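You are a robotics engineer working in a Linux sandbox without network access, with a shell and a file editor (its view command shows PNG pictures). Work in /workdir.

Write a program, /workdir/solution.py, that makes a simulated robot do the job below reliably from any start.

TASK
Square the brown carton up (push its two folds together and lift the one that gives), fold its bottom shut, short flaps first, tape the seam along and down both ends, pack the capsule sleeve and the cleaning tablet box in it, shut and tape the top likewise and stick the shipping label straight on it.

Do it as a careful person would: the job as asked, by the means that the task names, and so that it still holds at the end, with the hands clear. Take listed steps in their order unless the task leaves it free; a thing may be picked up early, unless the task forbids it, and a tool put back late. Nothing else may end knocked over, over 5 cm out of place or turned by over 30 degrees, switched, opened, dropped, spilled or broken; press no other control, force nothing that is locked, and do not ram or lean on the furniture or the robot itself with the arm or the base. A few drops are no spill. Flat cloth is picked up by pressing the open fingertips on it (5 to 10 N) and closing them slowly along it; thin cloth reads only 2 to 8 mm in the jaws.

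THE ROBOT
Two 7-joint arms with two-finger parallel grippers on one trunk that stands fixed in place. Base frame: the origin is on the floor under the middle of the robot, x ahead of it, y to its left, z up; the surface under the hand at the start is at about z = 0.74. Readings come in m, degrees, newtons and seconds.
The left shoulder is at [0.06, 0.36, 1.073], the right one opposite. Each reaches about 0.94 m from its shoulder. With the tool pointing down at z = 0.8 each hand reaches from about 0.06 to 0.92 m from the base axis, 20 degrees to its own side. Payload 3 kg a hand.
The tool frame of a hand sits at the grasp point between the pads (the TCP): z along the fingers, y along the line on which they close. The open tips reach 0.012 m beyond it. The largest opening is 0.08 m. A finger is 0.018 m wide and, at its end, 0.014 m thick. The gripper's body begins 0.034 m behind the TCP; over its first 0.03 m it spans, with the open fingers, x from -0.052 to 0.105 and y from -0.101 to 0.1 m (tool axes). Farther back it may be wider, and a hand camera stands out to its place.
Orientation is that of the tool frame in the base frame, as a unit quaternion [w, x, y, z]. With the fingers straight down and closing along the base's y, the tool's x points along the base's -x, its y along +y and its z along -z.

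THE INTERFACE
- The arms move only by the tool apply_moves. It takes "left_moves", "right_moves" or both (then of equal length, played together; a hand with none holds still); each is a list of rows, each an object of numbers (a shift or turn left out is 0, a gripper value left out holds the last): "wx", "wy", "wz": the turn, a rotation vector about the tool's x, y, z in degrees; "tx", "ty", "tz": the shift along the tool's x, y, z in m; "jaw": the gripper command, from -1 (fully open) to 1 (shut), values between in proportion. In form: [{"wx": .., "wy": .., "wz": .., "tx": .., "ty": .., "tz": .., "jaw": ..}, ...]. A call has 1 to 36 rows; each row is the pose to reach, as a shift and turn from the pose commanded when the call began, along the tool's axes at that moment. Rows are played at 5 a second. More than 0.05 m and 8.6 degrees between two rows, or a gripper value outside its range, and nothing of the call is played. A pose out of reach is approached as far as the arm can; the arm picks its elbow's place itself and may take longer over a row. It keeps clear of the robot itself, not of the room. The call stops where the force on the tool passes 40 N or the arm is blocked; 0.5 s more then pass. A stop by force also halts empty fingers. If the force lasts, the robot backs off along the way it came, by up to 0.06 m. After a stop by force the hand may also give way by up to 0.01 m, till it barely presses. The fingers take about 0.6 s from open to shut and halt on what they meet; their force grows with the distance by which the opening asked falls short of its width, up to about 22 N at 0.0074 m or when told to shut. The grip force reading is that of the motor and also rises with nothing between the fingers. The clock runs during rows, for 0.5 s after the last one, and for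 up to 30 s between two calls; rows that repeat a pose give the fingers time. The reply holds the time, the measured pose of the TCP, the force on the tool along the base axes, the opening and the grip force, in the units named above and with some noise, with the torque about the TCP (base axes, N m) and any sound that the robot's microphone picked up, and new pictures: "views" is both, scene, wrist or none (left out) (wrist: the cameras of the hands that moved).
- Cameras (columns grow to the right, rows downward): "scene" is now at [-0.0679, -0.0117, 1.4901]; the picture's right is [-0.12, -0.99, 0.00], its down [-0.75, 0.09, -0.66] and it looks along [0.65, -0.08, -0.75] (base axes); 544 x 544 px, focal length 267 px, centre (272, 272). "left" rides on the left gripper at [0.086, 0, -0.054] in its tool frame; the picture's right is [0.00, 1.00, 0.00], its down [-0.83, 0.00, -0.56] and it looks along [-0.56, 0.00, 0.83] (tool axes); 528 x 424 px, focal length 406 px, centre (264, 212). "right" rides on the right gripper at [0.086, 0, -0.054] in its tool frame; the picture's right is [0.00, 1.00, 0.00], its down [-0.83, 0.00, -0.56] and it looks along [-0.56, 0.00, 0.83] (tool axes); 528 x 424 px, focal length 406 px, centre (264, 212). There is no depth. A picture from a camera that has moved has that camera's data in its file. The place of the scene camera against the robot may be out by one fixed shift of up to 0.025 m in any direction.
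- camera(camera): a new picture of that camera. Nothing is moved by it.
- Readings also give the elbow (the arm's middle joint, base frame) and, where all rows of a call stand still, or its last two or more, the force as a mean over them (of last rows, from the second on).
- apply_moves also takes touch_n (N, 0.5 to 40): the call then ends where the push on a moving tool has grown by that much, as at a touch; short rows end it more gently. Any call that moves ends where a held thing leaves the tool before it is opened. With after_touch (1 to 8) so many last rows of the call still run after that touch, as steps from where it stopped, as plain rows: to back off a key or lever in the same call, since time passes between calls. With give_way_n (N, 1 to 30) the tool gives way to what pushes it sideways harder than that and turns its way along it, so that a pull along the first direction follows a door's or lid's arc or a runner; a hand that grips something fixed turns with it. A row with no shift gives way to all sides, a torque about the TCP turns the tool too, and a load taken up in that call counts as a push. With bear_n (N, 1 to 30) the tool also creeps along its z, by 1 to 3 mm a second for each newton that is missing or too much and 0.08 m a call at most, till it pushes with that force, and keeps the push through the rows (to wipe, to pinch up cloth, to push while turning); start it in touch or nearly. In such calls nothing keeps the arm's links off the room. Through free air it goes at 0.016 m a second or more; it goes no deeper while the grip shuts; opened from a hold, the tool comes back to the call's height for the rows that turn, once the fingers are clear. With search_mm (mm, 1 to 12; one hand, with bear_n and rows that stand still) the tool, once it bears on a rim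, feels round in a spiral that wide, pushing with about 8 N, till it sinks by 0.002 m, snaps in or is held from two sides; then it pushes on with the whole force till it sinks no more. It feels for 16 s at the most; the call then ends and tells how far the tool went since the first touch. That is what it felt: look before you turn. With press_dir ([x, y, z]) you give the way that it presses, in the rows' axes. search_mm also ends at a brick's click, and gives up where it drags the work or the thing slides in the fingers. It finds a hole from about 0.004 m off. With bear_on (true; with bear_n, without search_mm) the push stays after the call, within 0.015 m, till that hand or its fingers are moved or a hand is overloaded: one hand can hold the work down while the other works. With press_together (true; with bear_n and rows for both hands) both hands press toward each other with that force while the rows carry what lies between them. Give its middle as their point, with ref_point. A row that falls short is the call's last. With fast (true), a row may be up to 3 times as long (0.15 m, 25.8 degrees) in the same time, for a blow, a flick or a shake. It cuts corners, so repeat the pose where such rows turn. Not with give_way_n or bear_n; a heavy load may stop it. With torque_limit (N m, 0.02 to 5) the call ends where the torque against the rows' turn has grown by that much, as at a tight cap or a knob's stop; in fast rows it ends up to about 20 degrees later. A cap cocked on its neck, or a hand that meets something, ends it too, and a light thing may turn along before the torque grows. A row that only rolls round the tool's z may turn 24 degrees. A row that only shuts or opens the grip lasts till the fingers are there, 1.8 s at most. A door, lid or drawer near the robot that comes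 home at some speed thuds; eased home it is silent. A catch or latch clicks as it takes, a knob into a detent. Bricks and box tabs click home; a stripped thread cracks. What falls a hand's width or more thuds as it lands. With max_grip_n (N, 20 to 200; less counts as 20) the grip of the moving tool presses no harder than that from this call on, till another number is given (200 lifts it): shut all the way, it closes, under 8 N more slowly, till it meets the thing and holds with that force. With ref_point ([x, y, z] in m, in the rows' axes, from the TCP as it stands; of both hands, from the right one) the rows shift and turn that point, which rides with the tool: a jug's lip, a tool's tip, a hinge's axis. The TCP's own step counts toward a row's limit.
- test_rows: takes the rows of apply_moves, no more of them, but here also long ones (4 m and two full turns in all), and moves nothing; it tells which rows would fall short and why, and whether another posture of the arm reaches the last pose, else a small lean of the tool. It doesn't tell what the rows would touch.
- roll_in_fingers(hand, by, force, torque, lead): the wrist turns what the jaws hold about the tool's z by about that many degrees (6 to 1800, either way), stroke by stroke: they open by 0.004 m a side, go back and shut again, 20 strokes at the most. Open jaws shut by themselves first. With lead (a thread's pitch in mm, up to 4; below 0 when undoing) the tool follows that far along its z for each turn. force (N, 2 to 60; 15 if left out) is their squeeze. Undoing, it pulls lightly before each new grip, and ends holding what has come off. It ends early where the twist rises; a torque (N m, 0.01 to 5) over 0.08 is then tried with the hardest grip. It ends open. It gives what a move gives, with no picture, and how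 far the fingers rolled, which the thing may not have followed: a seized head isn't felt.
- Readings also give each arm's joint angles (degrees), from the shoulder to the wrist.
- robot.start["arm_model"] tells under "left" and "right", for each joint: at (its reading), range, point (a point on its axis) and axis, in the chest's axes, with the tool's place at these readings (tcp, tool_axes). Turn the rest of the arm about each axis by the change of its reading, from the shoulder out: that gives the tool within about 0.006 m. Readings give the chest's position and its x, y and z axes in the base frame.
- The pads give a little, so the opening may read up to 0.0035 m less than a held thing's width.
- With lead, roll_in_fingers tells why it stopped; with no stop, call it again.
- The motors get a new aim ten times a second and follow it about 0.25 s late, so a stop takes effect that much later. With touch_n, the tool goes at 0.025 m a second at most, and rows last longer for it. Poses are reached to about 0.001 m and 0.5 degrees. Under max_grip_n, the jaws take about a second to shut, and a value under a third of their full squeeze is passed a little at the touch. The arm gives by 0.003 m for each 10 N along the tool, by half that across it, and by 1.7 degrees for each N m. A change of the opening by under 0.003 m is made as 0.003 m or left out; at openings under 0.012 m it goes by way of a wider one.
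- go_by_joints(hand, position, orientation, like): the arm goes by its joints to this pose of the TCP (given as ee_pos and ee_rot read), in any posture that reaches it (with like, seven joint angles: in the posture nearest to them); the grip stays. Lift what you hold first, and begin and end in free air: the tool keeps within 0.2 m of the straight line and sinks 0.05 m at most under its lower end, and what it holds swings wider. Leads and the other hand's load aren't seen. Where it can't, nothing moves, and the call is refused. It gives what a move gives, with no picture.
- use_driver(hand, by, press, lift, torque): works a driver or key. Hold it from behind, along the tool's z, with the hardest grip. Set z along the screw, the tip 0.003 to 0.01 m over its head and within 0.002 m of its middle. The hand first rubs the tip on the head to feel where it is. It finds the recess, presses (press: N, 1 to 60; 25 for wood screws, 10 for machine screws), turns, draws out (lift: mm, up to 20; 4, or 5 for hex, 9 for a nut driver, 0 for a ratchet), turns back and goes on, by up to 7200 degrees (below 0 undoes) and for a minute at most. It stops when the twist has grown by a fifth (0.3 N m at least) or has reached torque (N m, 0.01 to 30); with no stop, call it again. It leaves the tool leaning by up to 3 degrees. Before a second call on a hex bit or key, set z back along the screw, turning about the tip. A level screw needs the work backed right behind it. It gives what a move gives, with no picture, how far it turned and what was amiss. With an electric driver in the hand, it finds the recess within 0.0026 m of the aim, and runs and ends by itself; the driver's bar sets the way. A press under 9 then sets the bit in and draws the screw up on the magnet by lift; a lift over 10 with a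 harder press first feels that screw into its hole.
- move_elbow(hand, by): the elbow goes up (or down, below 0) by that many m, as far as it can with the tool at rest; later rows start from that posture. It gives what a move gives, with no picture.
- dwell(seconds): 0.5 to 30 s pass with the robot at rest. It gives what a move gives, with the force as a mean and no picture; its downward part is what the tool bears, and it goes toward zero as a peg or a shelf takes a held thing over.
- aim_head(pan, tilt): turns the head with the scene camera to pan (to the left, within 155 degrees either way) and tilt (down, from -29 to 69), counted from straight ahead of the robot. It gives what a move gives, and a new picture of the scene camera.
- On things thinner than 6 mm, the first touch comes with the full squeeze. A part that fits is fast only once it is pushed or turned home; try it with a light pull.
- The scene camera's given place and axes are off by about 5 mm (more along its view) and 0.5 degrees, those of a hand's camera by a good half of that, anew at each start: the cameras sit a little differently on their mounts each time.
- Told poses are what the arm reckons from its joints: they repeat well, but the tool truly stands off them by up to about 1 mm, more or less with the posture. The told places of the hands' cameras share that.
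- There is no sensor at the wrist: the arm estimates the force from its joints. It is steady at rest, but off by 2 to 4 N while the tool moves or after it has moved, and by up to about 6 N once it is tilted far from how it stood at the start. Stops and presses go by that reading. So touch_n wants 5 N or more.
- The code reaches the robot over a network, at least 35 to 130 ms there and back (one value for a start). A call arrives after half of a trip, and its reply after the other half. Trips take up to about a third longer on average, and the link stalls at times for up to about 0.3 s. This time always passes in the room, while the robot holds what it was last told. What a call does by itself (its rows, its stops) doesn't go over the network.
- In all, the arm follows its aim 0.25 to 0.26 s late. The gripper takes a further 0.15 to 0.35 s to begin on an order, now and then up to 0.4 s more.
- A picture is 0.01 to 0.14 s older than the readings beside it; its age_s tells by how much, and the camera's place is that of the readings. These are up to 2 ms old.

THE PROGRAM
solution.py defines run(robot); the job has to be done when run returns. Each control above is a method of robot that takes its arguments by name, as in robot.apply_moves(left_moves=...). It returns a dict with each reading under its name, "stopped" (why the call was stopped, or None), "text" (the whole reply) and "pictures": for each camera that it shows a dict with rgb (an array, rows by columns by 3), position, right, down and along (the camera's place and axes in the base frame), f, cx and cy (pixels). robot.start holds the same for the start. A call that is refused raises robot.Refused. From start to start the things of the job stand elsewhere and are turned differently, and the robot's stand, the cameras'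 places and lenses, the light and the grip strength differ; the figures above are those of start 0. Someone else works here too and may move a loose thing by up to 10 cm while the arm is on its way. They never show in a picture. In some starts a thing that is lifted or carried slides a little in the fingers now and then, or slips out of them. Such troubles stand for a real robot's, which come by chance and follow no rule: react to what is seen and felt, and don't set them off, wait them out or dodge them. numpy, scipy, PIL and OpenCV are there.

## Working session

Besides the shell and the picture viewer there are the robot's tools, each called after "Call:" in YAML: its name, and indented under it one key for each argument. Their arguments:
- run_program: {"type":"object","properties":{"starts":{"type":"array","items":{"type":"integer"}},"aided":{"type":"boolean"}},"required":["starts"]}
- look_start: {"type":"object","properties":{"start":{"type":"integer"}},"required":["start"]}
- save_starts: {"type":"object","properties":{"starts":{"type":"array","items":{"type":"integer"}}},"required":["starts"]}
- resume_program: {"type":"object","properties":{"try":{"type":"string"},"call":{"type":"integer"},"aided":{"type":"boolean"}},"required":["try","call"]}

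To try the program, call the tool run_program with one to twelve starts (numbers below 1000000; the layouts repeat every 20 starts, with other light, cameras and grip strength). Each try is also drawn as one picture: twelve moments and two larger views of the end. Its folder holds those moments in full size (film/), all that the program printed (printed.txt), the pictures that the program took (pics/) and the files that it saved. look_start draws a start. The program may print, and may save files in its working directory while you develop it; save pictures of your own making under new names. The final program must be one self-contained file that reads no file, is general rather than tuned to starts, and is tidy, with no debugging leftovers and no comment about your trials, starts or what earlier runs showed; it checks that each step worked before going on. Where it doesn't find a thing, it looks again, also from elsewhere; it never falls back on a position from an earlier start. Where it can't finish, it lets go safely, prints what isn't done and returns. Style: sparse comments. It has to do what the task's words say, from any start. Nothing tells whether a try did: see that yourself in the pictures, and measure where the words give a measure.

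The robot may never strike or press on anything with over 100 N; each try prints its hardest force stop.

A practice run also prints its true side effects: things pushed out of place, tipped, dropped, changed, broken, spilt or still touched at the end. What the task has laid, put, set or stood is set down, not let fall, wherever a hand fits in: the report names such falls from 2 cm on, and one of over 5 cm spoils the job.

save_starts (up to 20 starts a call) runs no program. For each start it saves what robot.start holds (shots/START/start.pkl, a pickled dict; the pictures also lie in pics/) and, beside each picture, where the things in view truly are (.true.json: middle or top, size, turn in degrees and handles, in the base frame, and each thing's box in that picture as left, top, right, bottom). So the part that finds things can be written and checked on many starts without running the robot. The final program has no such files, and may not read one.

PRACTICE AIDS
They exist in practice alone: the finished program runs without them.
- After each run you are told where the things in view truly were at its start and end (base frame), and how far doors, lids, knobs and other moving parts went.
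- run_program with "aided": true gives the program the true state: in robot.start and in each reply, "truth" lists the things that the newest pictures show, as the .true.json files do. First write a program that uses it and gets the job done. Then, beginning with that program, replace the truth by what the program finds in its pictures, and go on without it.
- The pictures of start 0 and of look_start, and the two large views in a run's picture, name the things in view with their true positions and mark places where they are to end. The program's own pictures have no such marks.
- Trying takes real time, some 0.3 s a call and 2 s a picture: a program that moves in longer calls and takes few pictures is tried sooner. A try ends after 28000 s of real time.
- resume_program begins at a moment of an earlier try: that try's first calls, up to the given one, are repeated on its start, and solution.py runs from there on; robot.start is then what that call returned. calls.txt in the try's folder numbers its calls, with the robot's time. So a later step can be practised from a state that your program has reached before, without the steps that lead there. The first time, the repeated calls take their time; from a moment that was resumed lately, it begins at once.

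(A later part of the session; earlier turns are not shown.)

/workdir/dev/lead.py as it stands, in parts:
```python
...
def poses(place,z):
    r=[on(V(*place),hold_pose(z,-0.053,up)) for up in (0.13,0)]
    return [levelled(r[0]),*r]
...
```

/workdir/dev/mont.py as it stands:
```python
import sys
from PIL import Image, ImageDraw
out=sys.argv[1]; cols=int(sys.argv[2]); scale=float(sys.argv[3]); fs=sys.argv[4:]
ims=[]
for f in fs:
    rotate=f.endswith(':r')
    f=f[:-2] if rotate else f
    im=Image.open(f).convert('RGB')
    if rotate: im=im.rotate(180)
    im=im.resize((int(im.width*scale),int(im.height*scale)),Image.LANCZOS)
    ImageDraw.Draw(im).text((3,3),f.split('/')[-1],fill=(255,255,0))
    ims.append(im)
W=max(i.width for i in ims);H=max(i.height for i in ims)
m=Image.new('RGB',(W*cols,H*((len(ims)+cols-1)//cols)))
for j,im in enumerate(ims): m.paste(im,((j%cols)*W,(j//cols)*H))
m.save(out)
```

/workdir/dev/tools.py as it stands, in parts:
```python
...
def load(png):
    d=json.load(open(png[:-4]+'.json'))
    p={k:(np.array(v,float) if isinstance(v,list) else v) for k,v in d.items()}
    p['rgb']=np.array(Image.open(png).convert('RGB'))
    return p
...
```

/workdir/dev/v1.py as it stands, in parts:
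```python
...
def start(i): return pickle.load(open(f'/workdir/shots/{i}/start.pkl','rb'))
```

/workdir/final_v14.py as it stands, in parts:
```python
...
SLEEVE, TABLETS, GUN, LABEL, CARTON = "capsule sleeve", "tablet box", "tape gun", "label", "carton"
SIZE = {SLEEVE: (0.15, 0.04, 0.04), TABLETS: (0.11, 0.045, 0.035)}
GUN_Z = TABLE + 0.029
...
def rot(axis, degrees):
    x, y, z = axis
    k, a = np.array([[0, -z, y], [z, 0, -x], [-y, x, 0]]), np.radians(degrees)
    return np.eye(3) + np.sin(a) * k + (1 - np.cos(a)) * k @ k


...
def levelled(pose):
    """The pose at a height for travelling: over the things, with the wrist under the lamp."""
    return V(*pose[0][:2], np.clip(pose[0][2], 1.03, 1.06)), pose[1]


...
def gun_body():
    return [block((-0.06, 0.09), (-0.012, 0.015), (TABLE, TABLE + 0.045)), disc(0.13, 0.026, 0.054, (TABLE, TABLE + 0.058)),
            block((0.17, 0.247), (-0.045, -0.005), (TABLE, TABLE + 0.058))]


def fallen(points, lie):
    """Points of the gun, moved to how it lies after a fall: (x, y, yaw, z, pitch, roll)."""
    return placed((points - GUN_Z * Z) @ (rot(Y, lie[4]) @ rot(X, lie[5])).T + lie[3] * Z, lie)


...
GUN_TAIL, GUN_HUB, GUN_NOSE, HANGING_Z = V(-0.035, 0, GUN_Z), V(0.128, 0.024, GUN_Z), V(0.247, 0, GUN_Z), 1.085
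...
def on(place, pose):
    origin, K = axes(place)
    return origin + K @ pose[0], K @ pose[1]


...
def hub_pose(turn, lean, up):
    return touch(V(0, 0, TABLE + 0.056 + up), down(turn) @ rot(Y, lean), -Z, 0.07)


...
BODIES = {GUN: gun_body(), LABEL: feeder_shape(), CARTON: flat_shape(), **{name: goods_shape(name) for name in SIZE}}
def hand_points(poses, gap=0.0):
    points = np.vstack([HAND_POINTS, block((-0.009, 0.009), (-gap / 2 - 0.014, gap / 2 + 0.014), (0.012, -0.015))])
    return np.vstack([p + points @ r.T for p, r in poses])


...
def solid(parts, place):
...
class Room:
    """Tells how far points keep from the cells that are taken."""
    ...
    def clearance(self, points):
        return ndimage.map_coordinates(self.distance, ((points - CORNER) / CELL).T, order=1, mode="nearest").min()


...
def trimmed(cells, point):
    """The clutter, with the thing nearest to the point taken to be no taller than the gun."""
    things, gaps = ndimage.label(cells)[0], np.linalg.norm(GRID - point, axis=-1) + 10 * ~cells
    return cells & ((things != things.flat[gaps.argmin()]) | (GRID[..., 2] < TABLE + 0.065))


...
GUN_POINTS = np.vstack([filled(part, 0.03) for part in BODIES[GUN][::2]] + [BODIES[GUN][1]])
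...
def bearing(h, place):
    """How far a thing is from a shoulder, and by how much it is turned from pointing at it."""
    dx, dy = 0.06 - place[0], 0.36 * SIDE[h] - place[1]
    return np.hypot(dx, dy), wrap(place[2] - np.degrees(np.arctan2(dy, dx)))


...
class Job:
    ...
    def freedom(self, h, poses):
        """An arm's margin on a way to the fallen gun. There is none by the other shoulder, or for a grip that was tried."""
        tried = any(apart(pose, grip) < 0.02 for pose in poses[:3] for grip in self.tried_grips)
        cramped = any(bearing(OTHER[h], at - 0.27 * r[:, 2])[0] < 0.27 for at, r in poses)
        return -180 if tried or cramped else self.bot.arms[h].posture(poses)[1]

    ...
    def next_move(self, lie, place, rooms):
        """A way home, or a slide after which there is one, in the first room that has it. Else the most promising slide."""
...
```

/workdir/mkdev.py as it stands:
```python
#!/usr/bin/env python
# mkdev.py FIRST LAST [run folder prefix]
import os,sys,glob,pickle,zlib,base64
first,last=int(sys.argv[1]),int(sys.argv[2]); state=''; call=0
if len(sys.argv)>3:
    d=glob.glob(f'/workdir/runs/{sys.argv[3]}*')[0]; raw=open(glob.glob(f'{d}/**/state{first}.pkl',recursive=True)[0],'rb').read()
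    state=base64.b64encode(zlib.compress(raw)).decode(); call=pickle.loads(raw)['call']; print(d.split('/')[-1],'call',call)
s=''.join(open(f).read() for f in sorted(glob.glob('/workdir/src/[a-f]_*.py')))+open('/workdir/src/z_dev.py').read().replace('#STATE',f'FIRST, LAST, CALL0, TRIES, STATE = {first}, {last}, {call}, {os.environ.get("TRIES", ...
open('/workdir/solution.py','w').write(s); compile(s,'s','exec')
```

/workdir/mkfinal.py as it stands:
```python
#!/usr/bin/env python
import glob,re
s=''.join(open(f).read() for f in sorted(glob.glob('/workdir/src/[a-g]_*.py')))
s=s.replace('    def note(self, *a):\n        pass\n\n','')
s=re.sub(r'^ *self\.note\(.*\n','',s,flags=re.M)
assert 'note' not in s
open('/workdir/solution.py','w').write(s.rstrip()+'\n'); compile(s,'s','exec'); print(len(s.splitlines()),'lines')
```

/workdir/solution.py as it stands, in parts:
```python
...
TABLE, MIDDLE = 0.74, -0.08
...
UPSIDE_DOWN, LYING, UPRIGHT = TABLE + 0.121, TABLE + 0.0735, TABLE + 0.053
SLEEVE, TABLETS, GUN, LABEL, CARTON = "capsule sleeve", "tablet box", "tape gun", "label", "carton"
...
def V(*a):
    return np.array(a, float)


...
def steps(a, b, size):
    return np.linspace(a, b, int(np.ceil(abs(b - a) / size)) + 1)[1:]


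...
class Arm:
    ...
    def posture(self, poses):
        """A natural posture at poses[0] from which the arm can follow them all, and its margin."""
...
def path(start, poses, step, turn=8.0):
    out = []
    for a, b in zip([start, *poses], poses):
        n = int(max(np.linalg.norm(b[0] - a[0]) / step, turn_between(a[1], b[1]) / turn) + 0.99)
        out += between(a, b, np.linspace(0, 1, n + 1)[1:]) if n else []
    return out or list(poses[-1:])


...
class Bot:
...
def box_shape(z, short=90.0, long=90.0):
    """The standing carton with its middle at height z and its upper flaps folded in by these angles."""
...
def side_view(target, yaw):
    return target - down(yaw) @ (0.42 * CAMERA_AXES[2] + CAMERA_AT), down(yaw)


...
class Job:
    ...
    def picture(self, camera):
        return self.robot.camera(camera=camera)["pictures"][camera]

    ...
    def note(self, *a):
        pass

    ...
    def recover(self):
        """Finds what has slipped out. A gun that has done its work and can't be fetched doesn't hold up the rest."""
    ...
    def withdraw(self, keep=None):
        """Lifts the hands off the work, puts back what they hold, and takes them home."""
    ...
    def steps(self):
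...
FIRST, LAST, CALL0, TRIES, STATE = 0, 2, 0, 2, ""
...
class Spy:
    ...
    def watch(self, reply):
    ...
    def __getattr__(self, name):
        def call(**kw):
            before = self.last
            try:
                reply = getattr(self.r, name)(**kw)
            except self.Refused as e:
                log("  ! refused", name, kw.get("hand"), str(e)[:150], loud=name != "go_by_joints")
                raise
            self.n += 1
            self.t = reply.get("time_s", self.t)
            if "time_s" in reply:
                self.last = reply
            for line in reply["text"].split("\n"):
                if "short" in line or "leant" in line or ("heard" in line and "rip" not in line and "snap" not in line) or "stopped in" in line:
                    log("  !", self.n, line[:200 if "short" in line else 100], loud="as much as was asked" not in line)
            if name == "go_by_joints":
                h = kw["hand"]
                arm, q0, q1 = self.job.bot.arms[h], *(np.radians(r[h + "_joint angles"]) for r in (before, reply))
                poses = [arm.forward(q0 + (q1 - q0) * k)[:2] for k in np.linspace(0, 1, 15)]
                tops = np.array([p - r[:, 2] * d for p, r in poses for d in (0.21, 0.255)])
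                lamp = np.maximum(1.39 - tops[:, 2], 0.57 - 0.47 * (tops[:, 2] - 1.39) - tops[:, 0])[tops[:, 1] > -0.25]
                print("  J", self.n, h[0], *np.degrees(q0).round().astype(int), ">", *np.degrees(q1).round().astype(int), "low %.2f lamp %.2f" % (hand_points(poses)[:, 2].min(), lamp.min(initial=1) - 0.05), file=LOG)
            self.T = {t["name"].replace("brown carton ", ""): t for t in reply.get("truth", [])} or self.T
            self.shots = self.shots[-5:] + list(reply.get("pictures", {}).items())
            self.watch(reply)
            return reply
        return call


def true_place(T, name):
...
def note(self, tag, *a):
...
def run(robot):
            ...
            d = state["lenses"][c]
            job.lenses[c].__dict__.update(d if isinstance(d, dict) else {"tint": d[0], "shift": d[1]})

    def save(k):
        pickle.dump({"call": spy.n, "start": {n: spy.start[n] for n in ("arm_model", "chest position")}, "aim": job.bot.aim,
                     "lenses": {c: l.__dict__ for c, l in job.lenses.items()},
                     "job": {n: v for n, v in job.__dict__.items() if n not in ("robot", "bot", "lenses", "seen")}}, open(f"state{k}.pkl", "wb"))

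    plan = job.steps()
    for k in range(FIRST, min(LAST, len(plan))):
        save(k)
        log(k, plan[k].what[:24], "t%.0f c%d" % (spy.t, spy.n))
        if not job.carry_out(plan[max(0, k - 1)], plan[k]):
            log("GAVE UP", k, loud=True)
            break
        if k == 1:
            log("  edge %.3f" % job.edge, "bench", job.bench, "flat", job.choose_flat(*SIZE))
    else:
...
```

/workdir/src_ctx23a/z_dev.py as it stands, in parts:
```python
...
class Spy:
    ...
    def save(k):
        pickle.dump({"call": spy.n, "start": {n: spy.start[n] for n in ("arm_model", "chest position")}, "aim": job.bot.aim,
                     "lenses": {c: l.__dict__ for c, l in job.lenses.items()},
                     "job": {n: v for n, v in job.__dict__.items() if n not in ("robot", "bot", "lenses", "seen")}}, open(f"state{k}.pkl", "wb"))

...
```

```bash
cd /workdir && cat > dev/mkstate7.py <<'E'
import sys,pickle; sys.path.insert(0,'/workdir')
from final_v14 import *
for s,call,carton,at,strips,flaps in ((14005,320,V(0.43,-0.101,-2),V(0.33,-0.33,0),[UPSIDE_DOWN,UPRIGHT],(90,90)),(14004,396,None,V(0.5,-0.4,0),[UPSIDE_DOWN],(85,50))):
    st=pickle.load(open(f'runs/190_start{s}/state2.pkl','rb')); j=st['job']
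    home=j['places'][GUN].copy(); carton=j['bench'] if carton is None else carton
    j['places'].update({CARTON:carton,SLEEVE:carton,TABLETS:carton,GUN:at})
    j.update(lost={GUN:home},gun_home=home,strips=strips,fresh_strip=len(strips)==2); j['shapes'][CARTON]=box_shape(UPRIGHT,*flaps)
    st.update(call=call,aim=None); print(s,home,j['bench'],j['edge'])
    pickle.dump(st,open(f'runs/189_start{s}/state14.pkl','wb'))
E
python dev/mkstate7.py && ./mkdev.py 14 15 189_start14004 && python - <<'E'
s=open('/workdir/solution.py').read()
s=s.replace("    plan = job.steps()\n    for k in range(FIRST","    job.picture('scene'); print([(t['name'],t['centre']) for t in spy.last.get('truth',[]) if 'shirt' in t['name']])\n    job.recover(); job.withdraw(); return\n    plan = job.steps()\n    for k in range(FIRST")
s=s.replace("            self.watch(reply)\n","            self.watch(reply)\n            if name == 'apply_moves' and self.last['right_ee_pos'][2] < 1.0:\n                r = self.r.camera(camera='scene'); self.n += 1\n                print(self.n, np.round(self.last['right_ee_pos'], 3), [t['centre'] for t in r.get('truth', []) if 'folded orange' in t['name']])\n")
open('/workdir/solution.py','w').write(s)
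E
```

```text
14005 [ 0.40114067 -0.49318098  3.5       ] [ 0.43 -0.1  -2.  ] 0.28000000000000014
14004 [ 0.4734012  -0.38868045 -2.        ] [ 0.42 -0.11 -2.  ] 0.28000000000000014
189_start14004 call 396
```

Call:
resume_program:
  try: "189_start14004"
  call: 396
  aided: true

```text
start 14004: the program ran to its end; ended at 1206 s after 99 calls; force stops 0; side effects: tee pile was pushed out of place; capsule sleeve was let fall 2 cm into its place; cleaning tablet box was let fall 2 cm into its place; picture: runs/191_start14004/film.png
truly, at the start (base frame, m): capsule sleeve middle [0.433, 0.242, 0.76], turned 18.0 degrees; brown carton inside top [0.365, -0.022, 0.813], turned -75.0 degrees; cleaning tablet box middle [0.658, -0.224, 0.757], turned -37.0 degrees; shipping label middle [0.601, 0.171, 0.815], turned -115.0 degrees; red tape gun middle [0.567, -0.374, 0.769], turned -3.0 degrees; long dark post middle [0.615, 0.455, 0.832], turned -90.0 degrees; brown carton right top flap middle [0.532, -0.153, 0.744], turned to -0.0 degrees (shut 90.0, open 0.0); brown carton back top flap middle [0.528, -0.122, 0.751], turned to 0.0 degrees (shut 90.0, open 0.0); label feeder middle [0.624, 0.16, 0.777], turned -115.0 degrees; long dark post middle [0.615, 0.505, 0.832], turned -90.0 degrees; brown carton back wall middle [0.445, -0.145, 0.751], turned to 178.0 degrees (shut 90.0, open 0.0); brass thumb nut middle [0.535, 0.46, 0.75], turned -90.0 degrees; brown carton back bottom flap middle [0.361, -0.168, 0.751], turned to 0.0 degrees (shut 90.0, open 0.0); brass thumb nut middle [0.535, 0.515, 0.75], turned -90.0 degrees; short pale post middle [0.615, 0.555, 0.818], turned -90.0 degrees; brown carton left top flap middle [0.48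, 0.041, 0.748], turned to 0.0 degrees (shut 90.0, open 0.0)
truly, at the end (base frame, m): brown carton middle [0.485, -0.088, 0.792], turned -81.0 degrees; capsule sleeve middle [0.439, -0.094, 0.767], turned 98.0 degrees; shipping label middle [0.601, 0.171, 0.815], turned -115.0 degrees; long dark post middle [0.615, 0.455, 0.832], turned -90.0 degrees; folded orange t-shirt middle [0.515, -0.615, 0.773], turned -92.0 degrees; long dark post middle [0.615, 0.505, 0.832], turned -90.0 degrees; brass thumb nut middle [0.535, 0.46, 0.75], turned -90.0 degrees; folded orange t-shirt middle [0.521, -0.586, 0.75], turned -92.0 degrees; brown carton right top flap middle [0.424, -0.164, 0.841], turned to 86.3 degrees (shut 90.0, open 0.0); red tape gun middle [0.576, -0.375, 0.769], turned -2.0 degrees; brown carton right wall middle [0.429, -0.199, 0.792], turned to 89.8 degrees (shut 90.0, open 0.0); brass thumb nut middle [0.535, 0.515, 0.75], turned -90.0 degrees; pale shelf middle [0.42, 0.57, 0.745], turned -90.0 degrees; short pale post middle [0.615, 0.555, 0.818], turned -90.0 degrees; brown carton back top flap middle [0.367, -0.106, 0.868], turned to 44.7 degrees (shut 90.0, open 0.0); post rack middle [0.615, 0.53, 0.758], turned -90.0 degrees
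truly, parts that move: brown carton right top flap turns from 90 (shut) to 0 (open) degrees: -0 at the start, -1.1 to 135.9 on the way, 86.3 at the end; brown carton back top flap turns from 90 (shut) to 0 (open) degrees: 0 at the start, -111.4 to 89.9 on the way, 44.7 at the end; brown carton back wall turns from 90 (shut) to 0 (open) degrees: 178 at the start, 47.5 to 178 on the way, 90.2 at the end; brown carton back bottom flap turns from 90 (shut) to 0 (open) degrees: 0 at the start, 0 to 90.4 on the way, 90.1 at the end; brown carton left top flap turns from 90 (shut) to 0 (open) degrees: 0 at the start, 0 to 135.9 on the way, 86.3 at the end; brown carton left wall turns from 90 (shut) to 0 (open) degrees: 2 at the start, 2 to 132.5 on the way, 89.8 at the end; brown carton left bottom flap turns from 90 (shut) to 0 (open) degrees: 0 at the start, 0 to 150.3 on the way, 89.7 at the end; brown carton front top flap turns from 90 (shut) to 0 (open) degrees: 0 at the start, -112.1 to 90 on the way, 44.5 at the end
.75], [0.514, -0.612, 0.773], [0.508, -0.747, 0.779]]
  ! 419 stopped in row 13 (right hand): the force on the tool changed by as much as was asked; the commanded
420 [ 0.574 -0.447  0.82 ] [[0.52, -0.585, 0.75], [0.515, -0.613, 0.772], [0.508, -0.747, 0.779]]
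  MOVED gun calls 419 421 t1033 [ 0.539 -0.445  0.773] [ 0.542 -0.399  0.769] tcp 0.06>0.05
422 [ 0.576 -0.387  0.81 ] [[0.521, -0.586, 0.75], [0.515, -0.615, 0.773]]
424 [ 0.574 -0.387  0.864] [[0.521, -0.586, 0.75], [0.515, -0.615, 0.773]]
  fallen 435 0.445 -0.414 18 z0.763 p-2 r177 m0.91 4 | true 0.445 -0.413 19 z0.761 tilt 176
440 [ 0.574 -0.396  0.868] [[0.521, -0.586, 0.75], [0.515, -0.615, 0.773], [0.507, -0.749, 0.779]]
442 [ 0.574 -0.397  0.816] [[0.521, -0.586, 0.75], [0.515, -0.615, 0.773], [0.507, -0.749, 0.779]]
  ! 443 stopped in row 14 (right hand): the force on the tool changed by as much as was asked; the commanded
444 [ 0.574 -0.397  0.81 ] [[0.521, -0.586, 0.75], [0.515, -0.615, 0.773], [0.507, -0.749, 0.779]]
  MOVED gun calls 443 445 t1087 [ 0.538 -0.4    0.769] [ 0.539 -0.342  0.769] tcp 0.06>0.06
446 [ 0.575 -0.339  0.81 ] [[0.521, -0.586, 0.75], [0.515, -0.615, 0.773]]
448 [ 0.574 -0.337  0.865] [[0.521, -0.586, 0.75], [0.515, -0.615, 0.773]]
  fallen 464 0.444 -0.358 20 z0.763 p-2 r178 m0.90 4 | true 0.443 -0.358 20 z0.761 tilt 176
466 [ 0.411 -0.371  0.822] [[0.521, -0.586, 0.75], [0.515, -0.615, 0.773]]
468 [ 0.411 -0.37   0.762] [[0.521, -0.586, 0.75], [0.515, -0.615, 0.773]]
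470 [ 0.411 -0.37   0.762] [[0.521, -0.586, 0.75], [0.515, -0.615, 0.773]]
472 [ 0.411 -0.37   0.762] [[0.521, -0.586, 0.75], [0.515, -0.615, 0.773]]
  righting 0.0219 [-2 2 2]
  MOVED gun calls 471 473 t1145 [ 0.537 -0.343  0.767] [ 0.705 -0.279  0.915] tcp 0.13>0.14
  righting 0.0219 [-2 1 -3]
  MOVED gun calls 473 474 t1152 [ 0.705 -0.279  0.915] [ 0.665 -0.379  0.955] tcp 0.14>0.14
  righting 0.0219 [ 1 0 -3]
  MOVED gun calls 474 475 t1160 [ 0.665 -0.379  0.955] [ 0.58  -0.376  0.798] tcp 0.14>0.14
476 [ 0.445 -0.388  0.828] [[0.521, -0.586, 0.75], [0.515, -0.615, 0.773]]
  MOVED gun calls 475 477 t1162 [ 0.58  -0.376  0.798] [ 0.577 -0.375  0.769] tcp 0.14>0.14
478 [ 0.438 -0.388  0.772] [[0.521, -0.586, 0.75], [0.515, -0.615, 0.773]]
  righting 0.0219 [-2 0 4]
480 [ 0.438 -0.388  0.772] [[0.521, -0.586, 0.75], [0.515, -0.615, 0.773]]
482 [ 0.439 -0.388  0.829] [[0.521, -0.586, 0.75], [0.515, -0.615, 0.773]]
  fallen 494 0.482 -0.391 -1 z0.770 p2 r3 m0.89 4 | true 0.482 -0.389 -2 z0.769 tilt 0
```

```bash
cd /workdir && head -12 runs/191_start14004/printed.txt | cut -c1-220; ls runs/191_start14004/pics | grep png | head -14; python dev/mont.py /tmp/t.png 3 0.8 $(ls runs/191_start14004/pics/*.png | grep -v "/000" | head -9)
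```

```text
[('folded orange t-shirt', [0.514, -0.612, 0.773]), ('folded orange t-shirt', [0.52, -0.585, 0.75])]
  car 0.413 -0.101 [9.2] m0.90 err 0 -2 0.5 bt45 bw90 lt86 lw90
  fallen 416 0.444 -0.448 11 z0.767 p-2 r166 m0.89 4 | true 0.444 -0.446 11 z0.766 tilt 166
418 [ 0.574 -0.447  0.868] [[0.52, -0.585, 0.75], [0.514, -0.612, 0.773], [0.508, -0.747, 0.779]]
  ! 419 stopped in row 13 (right hand): the force on the tool changed by as much as was asked; the commanded
420 [ 0.574 -0.447  0.82 ] [[0.52, -0.585, 0.75], [0.515, -0.613, 0.772], [0.508, -0.747, 0.779]]
  MOVED gun calls 419 421 t1033 [ 0.539 -0.445  0.773] [ 0.542 -0.399  0.769] tcp 0.06>0.05
422 [ 0.576 -0.387  0.81 ] [[0.521, -0.586, 0.75], [0.515, -0.615, 0.773]]
424 [ 0.574 -0.387  0.864] [[0.521, -0.586, 0.75], [0.515, -0.615, 0.773]]
  fallen 435 0.445 -0.414 18 z0.763 p-2 r177 m0.91 4 | true 0.445 -0.413 19 z0.761 tilt 176
440 [ 0.574 -0.396  0.868] [[0.521, -0.586, 0.75], [0.515, -0.615, 0.773], [0.507, -0.749, 0.779]]
442 [ 0.574 -0.397  0.816] [[0.521, -0.586, 0.75], [0.515, -0.615, 0.773], [0.507, -0.749, 0.779]]
449_scene.png
453_left.png
458_right.png
460_right.png
464_right.png
468_right.png
470_scene.png
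472_scene.png
474_scene.png
476_scene.png
478_right.png
480_right.png
482_right.png
487_right.png
```

View /tmp/t.png

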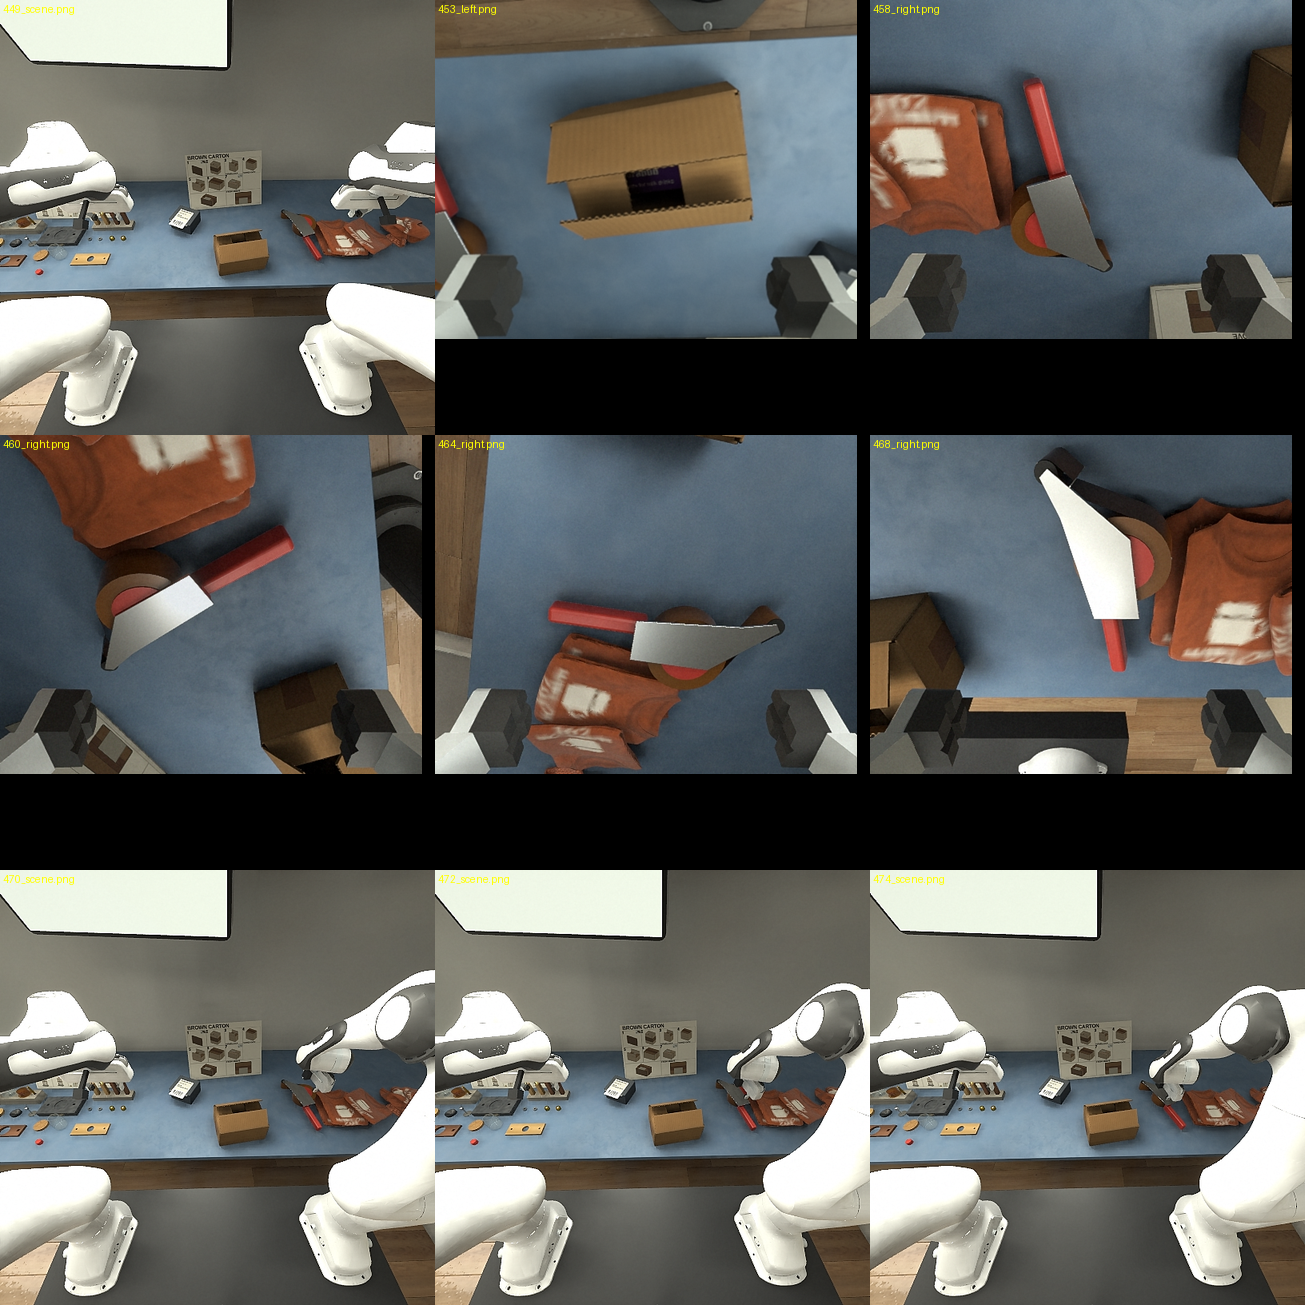

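```bash
cd /workdir && python - <<'E'
from PIL import Image
im=Image.open('runs/189_start14004/film.png'); out=Image.new('RGB',(1440,600))
for k,(c,r) in enumerate([(1,1),(2,1),(3,1),(0,2),(1,2),(2,2)]):
    out.paste(im.crop((60+320*c+120,200*r+80,60+320*c+200,200*r+130)).resize((480,300),Image.BICUBIC),(480*(k%3),300*(k//3)))
out.save('/tmp/t.png')
E
cat > /tmp/nm.py <<'E'
import sys,pickle,time; sys.path.insert(0,'/workdir')
from final_v14 import *
np.set_printoptions(precision=3,suppress=True)
st=pickle.load(open('/workdir/shots/5/start.pkl','rb')); S=pickle.load(open('/workdir/runs/189_start14005/state14.pkl','rb'))
class Rb: start={**st,**S['start']}; Refused=Exception
job=Job(Rb()); job.__dict__.update(S['job'])
off=rot(Z,-3.5)@V(0.494-0.4011,-0.471+0.4932,0)
o=V(0.283,-0.241,0)-rot(Z,-16)@off; lie=V(*o[:2],-16,GUN_Z,0,0); print(lie,fallen(GUN_HUB,lie))
place=job.lost[GUN]; job.places[GUN]=fallen(V(0.06,0,GUN_Z),lie)
things=[solid(job.shapes[CARTON],job.places[CARTON]),*(solid(BODIES[n],job.places[n]) for n in (LABEL,*SIZE))]
rooms=[Room(c,*things) for c in (job.clutter,trimmed(job.clutter,job.places[GUN]))]
print('clear',rooms[0].clearance(fallen(GUN_POINTS,lie)), 'head x',fallen(gun_body()[1],lie)[:,0].mean(), job.edge)
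t=time.time()
try:
    m=job.next_move(lie,place,rooms); print(m.func.__name__, m.args[0] if m.func.__name__=='slide_gun' else '', [p[0] for p in (m.args[1][1],m.args[1][-1])])
except Failed as e: print(e)
print(time.time()-t)
for lean,h,turn in itertools.product((0,15,-15,30,-30),(R,L),(90,-90,0,180,45,-45,135,-135)):
    s=V(*fallen(GUN_HUB,lie)[:2],lie[2]); poses=[on(s,hub_pose(turn,lean,0.06)),on(s,hub_pose(turn,lean,-0.006))]
    w=bearing(h,poses[1][0]-0.2*poses[1][1][:,2])[0]; c=rooms[0].clearance(hand_points(poses,0.07)); f=job.freedom(h,[levelled(poses[0]),*poses])
    if f>1 and c>0: print(lean,h,turn,round(w,2),round(c,3),round(f))
E
python /tmp/nm.py; grep -n "^def hub_pose" -A8 final_v14.py; grep -n "^def gun_body" -B8 -A8 final_v14.py
```

```text
[  0.188  -0.231 -16.      0.769   0.      0.   ] [ 0.318 -0.243  0.769]
clear -0.01019003238056228 head x 0.3201486849257703 0.28000000000000014
slide_gun left [array([ 0.318, -0.243,  0.802]), array([ 0.403, -0.345,  0.802])]
1.0020747184753418
0 left -90 0.66 0.012 59
0 left 45 0.66 0.005 21
0 left -135 0.66 0.012 59
30 right -45 0.31 0.001 4
30 left -45 0.75 0.001 15
-30 right 135 0.31 0.001 4
-30 left 135 0.75 0.001 15
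756:def hub_pose(turn, lean, up):
757-    return touch(V(0, 0, TABLE + 0.056 + up), down(turn) @ rot(Y, lean), -Z, 0.07)
758-
759-
760-def end_view(h, z):
761-    r = rot(X, -20 * SIDE[h]) @ down(-90 * SIDE[h])
762-    return V(0, SIDE[h] * HALF[1], z + 0.02) - r @ (0.2 * CAMERA_AXES[2] + CAMERA_AT), r
763-
764-
341-                                   for d in (0, FLAP) for w in (-width, width)]))
342-    return parts
343-
344-
345-def gun_shape():
346-    return [block((-0.058, 0.069), (-0.01, 0.01), (TABLE + 0.016, TABLE + 0.042)), disc(0.13, 0.026, 0.037, [TABLE + 0.055])]
347-
348-
349:def gun_body():
350-    return [block((-0.06, 0.09), (-0.012, 0.015), (TABLE, TABLE + 0.045)), disc(0.13, 0.026, 0.054, (TABLE, TABLE + 0.058)),
351-            block((0.17, 0.247), (-0.045, -0.005), (TABLE, TABLE + 0.058))]
352-
353-
354-def fallen(points, lie):
355-    """Points of the gun, moved to how it lies after a fall: (x, y, yaw, z, pitch, roll)."""
356-    return placed((points - GUN_Z * Z) @ (rot(Y, lie[4]) @ rot(X, lie[5])).T + lie[3] * Z, lie)
357-
```

View /tmp/t.png

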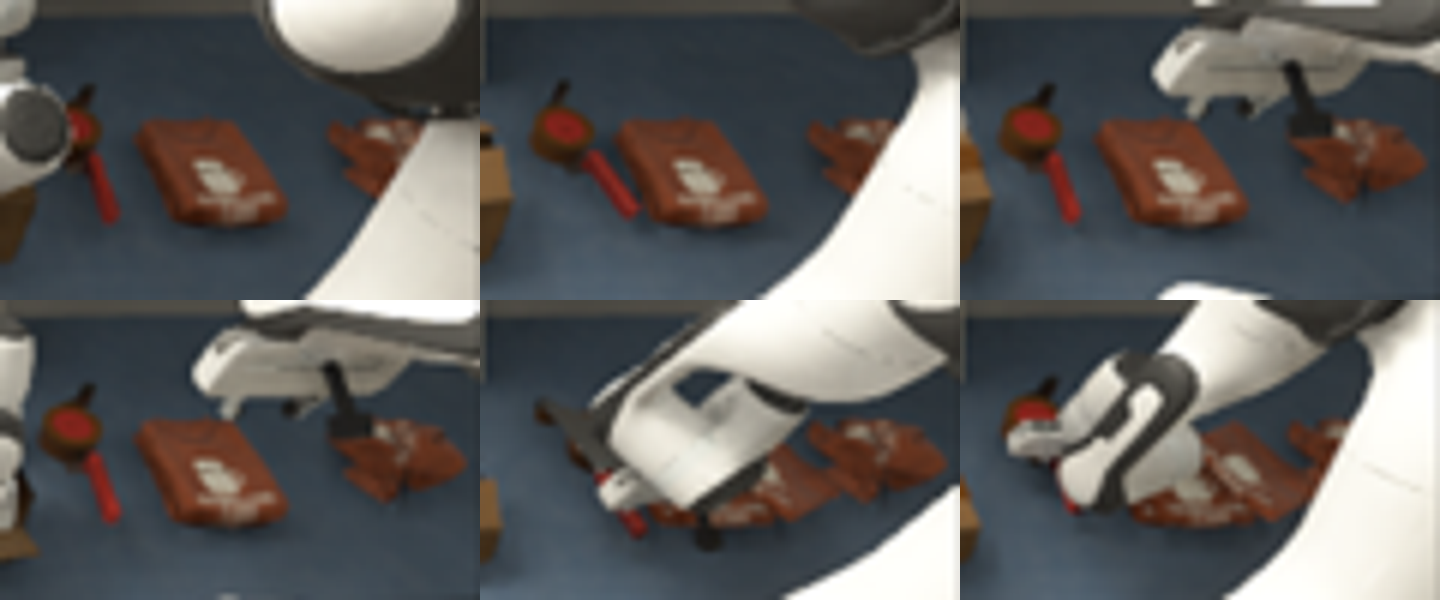

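```bash
cd /workdir && cat > /tmp/sv.py <<'E'
import sys,pickle; sys.path.insert(0,'/workdir')
from final_v14 import *
st=pickle.load(open('/workdir/shots/5/start.pkl','rb'))
class Rb: start=st; Refused=Exception
bot=Bot(Rb())
for x in (0.38,0.42,0.75,0.85):
  row=[]
  for y in (-0.65,-0.5,-0.36,-0.24,-0.1,0.05,0.2,0.36):
    n=0
    for yaw in (0,70,-70,180):
        pose=side_view(V(x,y,GUN_Z),yaw); h=L if pose[0][1]>MIDDLE else R
        n+=bot.arms[h].posture([levelled(pose),pose])[1]>4
    row.append(int(n))
  print(x,row)
E
python /tmp/sv.py; ./mkfinal.py && cp solution.py final_v15.py && grep -c "note(" solution.py; diff final_v14.py final_v15.py
```

```text
0.38 [4, 3, 3, 3, 4, 4, 4, 3]
0.42 [4, 4, 3, 4, 4, 4, 4, 3]
0.75 [3, 3, 3, 3, 3, 3, 3, 3]
0.85 [2, 2, 3, 2, 2, 2, 2, 3]
1851 lines
0
1502a1503,1505
>         def in_reach(spot):
>             return V(max(spot[0], 0.38), spot[1], GUN_Z)
> 
1505c1508
<             target, views = V(*spots.pop(0)[:2], GUN_Z), []
---
>             target, views = in_reach(spots.pop(0)), []
1514c1517
<                 if match > 0.5 and np.linalg.norm((spots[0] - target)[:2]) < 0.12:
---
>                 if match > 0.5 and np.linalg.norm(in_reach(spots[0]) - target) < 0.12:
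```

Call:
run_program:
  starts: [14005,15010,15011,15012,15013,15014,15015,15016,15017,15018,15019]

```text
start 14005: the program ran to its end; ended at 964 s after 371 calls; force stops 0; side effects: cleaning tablet box was let fall 2 cm into its place; picture: runs/192_start14005/film.png
truly, at the start (base frame, m): capsule sleeve middle [0.49, 0.011, 0.76], turned -178.0 degrees; brown carton inside top [0.38, -0.151, 0.813], turned -84.0 degrees; cleaning tablet box middle [0.643, -0.125, 0.757], turned -69.0 degrees; shipping label middle [0.685, 0.177, 0.815], turned -102.0 degrees; long dark post middle [0.615, 0.355, 0.832], turned -90.0 degrees; label feeder middle [0.711, 0.171, 0.777], turned -102.0 degrees; long dark post middle [0.615, 0.405, 0.832], turned -90.0 degrees; brown carton back wall middle [0.438, -0.286, 0.751], turned to 178.0 degrees (shut 90.0, open 0.0); brown carton back bottom flap middle [0.352, -0.294, 0.751], turned to 0.0 degrees (shut 90.0, open 0.0); brown carton back top flap middle [0.524, -0.277, 0.751], turned to 0.0 degrees (shut 90.0, open 0.0); brass thumb nut middle [0.535, 0.36, 0.75], turned -90.0 degrees; brown carton left wall middle [0.421, -0.116, 0.748], turned to 2.0 degrees (shut 90.0, open 0.0); brown carton front bottom flap middle [0.338, -0.155, 0.742], turned to 0.0 degrees (shut 90.0, open 0.0); red tape gun middle [0.494, -0.471, 0.769], turned 2.0 degrees; brown carton front top flap middle [0.51, -0.138, 0.742], turned to 0.0 degrees (shut 90.0, open 0.0); short pale post middle [0.615, 0.455, 0.818], turned -90.0 degrees
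truly, at the end (base frame, m): brown carton middle [0.507, -0.084, 0.792], turned -89.0 degrees; shipping label middle [0.465, -0.079, 0.845], turned 1.0 degrees; red tape gun middle [0.496, -0.471, 0.769], turned 3.0 degrees; long dark post middle [0.615, 0.355, 0.832], turned -90.0 degrees; long dark post middle [0.615, 0.405, 0.832], turned -90.0 degrees; pale shelf middle [0.42, 0.47, 0.745], turned -90.0 degrees; brass thumb nut middle [0.535, 0.36, 0.75], turned -90.0 degrees; brass thumb nut middle [0.535, 0.415, 0.75], turned -90.0 degrees; short pale post middle [0.615, 0.455, 0.818], turned -90.0 degrees; short pale post middle [0.615, 0.505, 0.818], turned -90.0 degrees; folded orange t-shirt middle [0.522, -0.685, 0.791], turned -90.0 degrees; brown carton right top flap middle [0.436, -0.151, 0.839], turned to 90.0 degrees (shut 90.0, open 0.0); brown carton right wall middle [0.436, -0.187, 0.792], turned to 89.8 degrees (shut 90.0, open 0.0); post rack middle [0.615, 0.43, 0.758], turned -90.0 degrees; folded orange t-shirt middle [0.522, -0.69, 0.771], turned -89.0 degrees; small carafe middle [0.445, 0.615, 0.774], turned -90.0 degrees
truly, parts that move: brown carton back wall turns from 90 (shut) to 0 (open) degrees: 178 at the start, 47.4 to 178 on the way, 90.2 at the end; brown carton back bottom flap turns from 90 (shut) to 0 (open) degrees: 0 at the start, 0 to 90.3 on the way, 90 at the end; brown carton back top flap turns from 90 (shut) to 0 (open) degrees: 0 at the start, -111.8 to 90.3 on the way, 90.3 at the end; brown carton left wall turns from 90 (shut) to 0 (open) degrees: 2 at the start, 2 to 132.6 on the way, 89.8 at the end; brown carton front bottom flap turns from 90 (shut) to 0 (open) degrees: 0 at the start, 0 to 90.4 on the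 way, 90 at the end; brown carton front top flap turns from 90 (shut) to 0 (open) degrees: 0 at the start, -112.1 to 90.3 on the way, 90.3 at the end; brown carton left bottom flap turns from 90 (shut) to 0 (open) degrees: 0 at the start, 0 to 148.4 on the way, 89.7 at the end; brown carton left top flap turns from 90 (shut) to 0 (open) degrees: 0 at the start, 0 to 135.3 on the way, 90 at the end
The job is done.

start 15010: the program ran to its end; ended at 944 s after 366 calls; force stops 0; side effects: none; picture: runs/192_start15010/film.png
truly, at the start (base frame, m): capsule sleeve middle [0.54, 0.107, 0.76], turned -180.0 degrees; brown carton inside top [0.4, -0.05, 0.813], turned -90.0 degrees; cleaning tablet box middle [0.628, -0.133, 0.757], turned -94.0 degrees; shipping label middle [0.595, 0.21, 0.815], turned -90.0 degrees; label feeder middle [0.621, 0.21, 0.777], turned -90.0 degrees; long dark post middle [0.615, 0.405, 0.832], turned -90.0 degrees; brown carton back top flap middle [0.531, -0.19, 0.751], turned to 0.0 degrees (shut 90.0, open 0.0); brown carton back wall middle [0.445, -0.19, 0.751], turned to 178.0 degrees (shut 90.0, open 0.0); long dark post middle [0.615, 0.455, 0.832], turned -90.0 degrees; brown carton back bottom flap middle [0.359, -0.19, 0.751], turned to 0.0 degrees (shut 90.0, open 0.0); red tape gun middle [0.509, -0.426, 0.769], turned 10.0 degrees; brown carton front top flap middle [0.531, -0.05, 0.742], turned to 0.0 degrees (shut 90.0, open 0.0); brown carton left top flap middle [0.527, -0.02, 0.748], turned to 0.0 degrees (shut 90.0, open 0.0); brown carton left wall middle [0.445, -0.02, 0.748], turned to 2.0 degrees (shut 90.0, open 0.0); brass thumb nut middle [0.535, 0.41, 0.75], turned -90.0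 degrees; brown carton front bottom flap middle [0.359, -0.05, 0.742], turned to 0.0 degrees (shut 90.0, open 0.0)
truly, at the end (base frame, m): brown carton middle [0.496, -0.067, 0.792], turned -90.0 degrees; shipping label middle [0.452, -0.066, 0.845], turned 1.0 degrees; long dark post middle [0.615, 0.405, 0.832], turned -90.0 degrees; red tape gun middle [0.512, -0.426, 0.769], turned 10.0 degrees; long dark post middle [0.615, 0.455, 0.832], turned -90.0 degrees; folded orange t-shirt middle [0.522, -0.635, 0.791], turned -90.0 degrees; brass thumb nut middle [0.535, 0.41, 0.75], turned -90.0 degrees; pale shelf middle [0.42, 0.52, 0.745], turned -90.0 degrees; brass thumb nut middle [0.535, 0.465, 0.75], turned -90.0 degrees; folded orange t-shirt middle [0.522, -0.64, 0.771], turned -89.0 degrees; short pale post middle [0.615, 0.505, 0.818], turned -90.0 degrees; folded orange t-shirt middle [0.521, -0.633, 0.75], turned -91.0 degrees; short pale post middle [0.615, 0.555, 0.818], turned -90.0 degrees; brown carton right top flap middle [0.424, -0.134, 0.839], turned to 90.0 degrees (shut 90.0, open 0.0); brown carton right wall middle [0.424, -0.17, 0.792], turned to 89.8 degrees (shut 90.0, open 0.0); label feeder middle [0.621, 0.21, 0.777], turned -90.0 degrees
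truly, parts that move: brown carton back top flap turns from 90 (shut) to 0 (open) degrees: 0 at the start, -111.9 to 90.3 on the way, 90.3 at the end; brown carton back wall turns from 90 (shut) to 0 (open) degrees: 178 at the start, 48.3 to 178 on the way, 90.2 at the end; brown carton back bottom flap turns from 90 (shut) to 0 (open) degrees: 0 at the start, -0.2 to 90.4 on the way, 90 at the end; brown carton front top flap turns from 90 (shut) to 0 (open) degrees: 0 at the start, -111.2 to 90.3 on the way, 90.3 at the end; brown carton left top flap turns from 90 (shut) to 0 (open) degrees: 0 at the start, 0 to 135.2 on the way, 90 at the end; brown carton left wall turns from 90 (shut) to 0 (open) degrees: 2 at the start, 2 to 131.7 on the way, 89.8 at the end; brown carton front bottom flap turns from 90 (shut) to 0 (open) degrees: 0 at the start, -0.3 to 90.3 on the way, 90 at the end; brown carton right wall turns from 90 (shut) to 0 (open) degrees: 2 at the start, 2 to 89.9 on the way, 89.8 at the end
The job is done.

start 15011: the program ran to its end; ended at 922 s after 365 calls; force stops 0; side effects: capsule sleeve was let fall 2 cm into its place; picture: runs/192_start15011/film.png
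truly, at the start (base frame, m): capsule sleeve middle [0.482, 0.165, 0.76], turned -106.0 degrees; brown carton inside top [0.4, -0.1, 0.813], turned -90.0 degrees; cleaning tablet box middle [0.633, -0.168, 0.757], turned 64.0 degrees; shipping label middle [0.595, 0.16, 0.815], turned -90.0 degrees; long dark post middle [0.615, 0.355, 0.832], turned -90.0 degrees; long dark post middle [0.615, 0.405, 0.832], turned -90.0 degrees; red tape gun middle [0.509, -0.476, 0.769], turned 10.0 degrees; brown carton back top flap middle [0.531, -0.24, 0.751], turned to 0.0 degrees (shut 90.0, open 0.0); label feeder middle [0.621, 0.16, 0.777], turned -90.0 degrees; short pale post middle [0.615, 0.455, 0.818], turned -90.0 degrees; brown carton back wall middle [0.445, -0.24, 0.751], turned to 178.0 degrees (shut 90.0, open 0.0); leaflet middle [0.819, -0.17, 0.873], turned -90.0 degrees; short pale post middle [0.615, 0.505, 0.818], turned -90.0 degrees; post rack middle [0.615, 0.43, 0.758], turned -90.0 degrees; brown carton back bottom flap middle [0.359, -0.24, 0.751], turned to 0.0 degrees (shut 90.0, open 0.0); brown carton left top flap middle [0.527, -0.07, 0.748], turned to 0.0 degrees (shut 90.0, open 0.0)
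truly, at the end (base frame, m): brown carton middle [0.489, -0.118, 0.792], turned -89.0 degrees; shipping label middle [0.443, -0.121, 0.845], turned 2.0 degrees; long dark post middle [0.615, 0.355, 0.832], turned -90.0 degrees; long dark post middle [0.615, 0.405, 0.832], turned -90.0 degrees; red tape gun middle [0.511, -0.477, 0.769], turned 10.0 degrees; pale shelf middle [0.42, 0.47, 0.745], turned -90.0 degrees; brown carton right top flap middle [0.418, -0.186, 0.839], turned to 90.0 degrees (shut 90.0, open 0.0); short pale post middle [0.615, 0.455, 0.818], turned -90.0 degrees; brown carton right wall middle [0.419, -0.221, 0.792], turned to 89.8 degrees (shut 90.0, open 0.0); short pale post middle [0.615, 0.505, 0.818], turned -90.0 degrees; folded orange t-shirt middle [0.522, -0.685, 0.791], turned -90.0 degrees; post rack middle [0.615, 0.43, 0.758], turned -90.0 degrees; folded orange t-shirt middle [0.522, -0.69, 0.771], turned -89.0 degrees; small carafe middle [0.445, 0.615, 0.774], turned -90.0 degrees; brown carton back top flap middle [0.381, -0.12, 0.843], turned to 90.3 degrees (shut 90.0, open 0.0); folded orange t-shirt middle [0.521, -0.684, 0.75], turned -91.0 degrees
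truly, parts that move: brown carton back top flap turns from 90 (shut) to 0 (open) degrees: 0 at the start, -112 to 90.4 on the way, 90.3 at the end; brown carton back wall turns from 90 (shut) to 0 (open) degrees: 178 at the start, 47.2 to 178 on the way, 90.2 at the end; brown carton back bottom flap turns from 90 (shut) to 0 (open) degrees: 0 at the start, 0 to 90.4 on the way, 90 at the end; brown carton left top flap turns from 90 (shut) to 0 (open) degrees: 0 at the start, 0 to 135.6 on the way, 90 at the end; brown carton front bottom flap turns from 90 (shut) to 0 (open) degrees: 0 at the start, 0 to 90.4 on the way, 90 at the end; brown carton front top flap turns from 90 (shut) to 0 (open) degrees: 0 at the start, -111.3 to 90.3 on the way, 90.3 at the end; brown carton left wall turns from 90 (shut) to 0 (open) degrees: 2 at the start, 2 to 132.8 on the way, 89.8 at the end; brown carton left bottom flap turns from 90 (shut) to 0 (open) degrees: 0 at the start, 0 to 149.8 on the way, 89.7 at the end
The job is done.

start 15012: the program ran to its end; ended at 944 s after 360 calls; force stops 0; side effects: capsule sleeve was let fall 2 cm into its place; picture: runs/192_start15012/film.png
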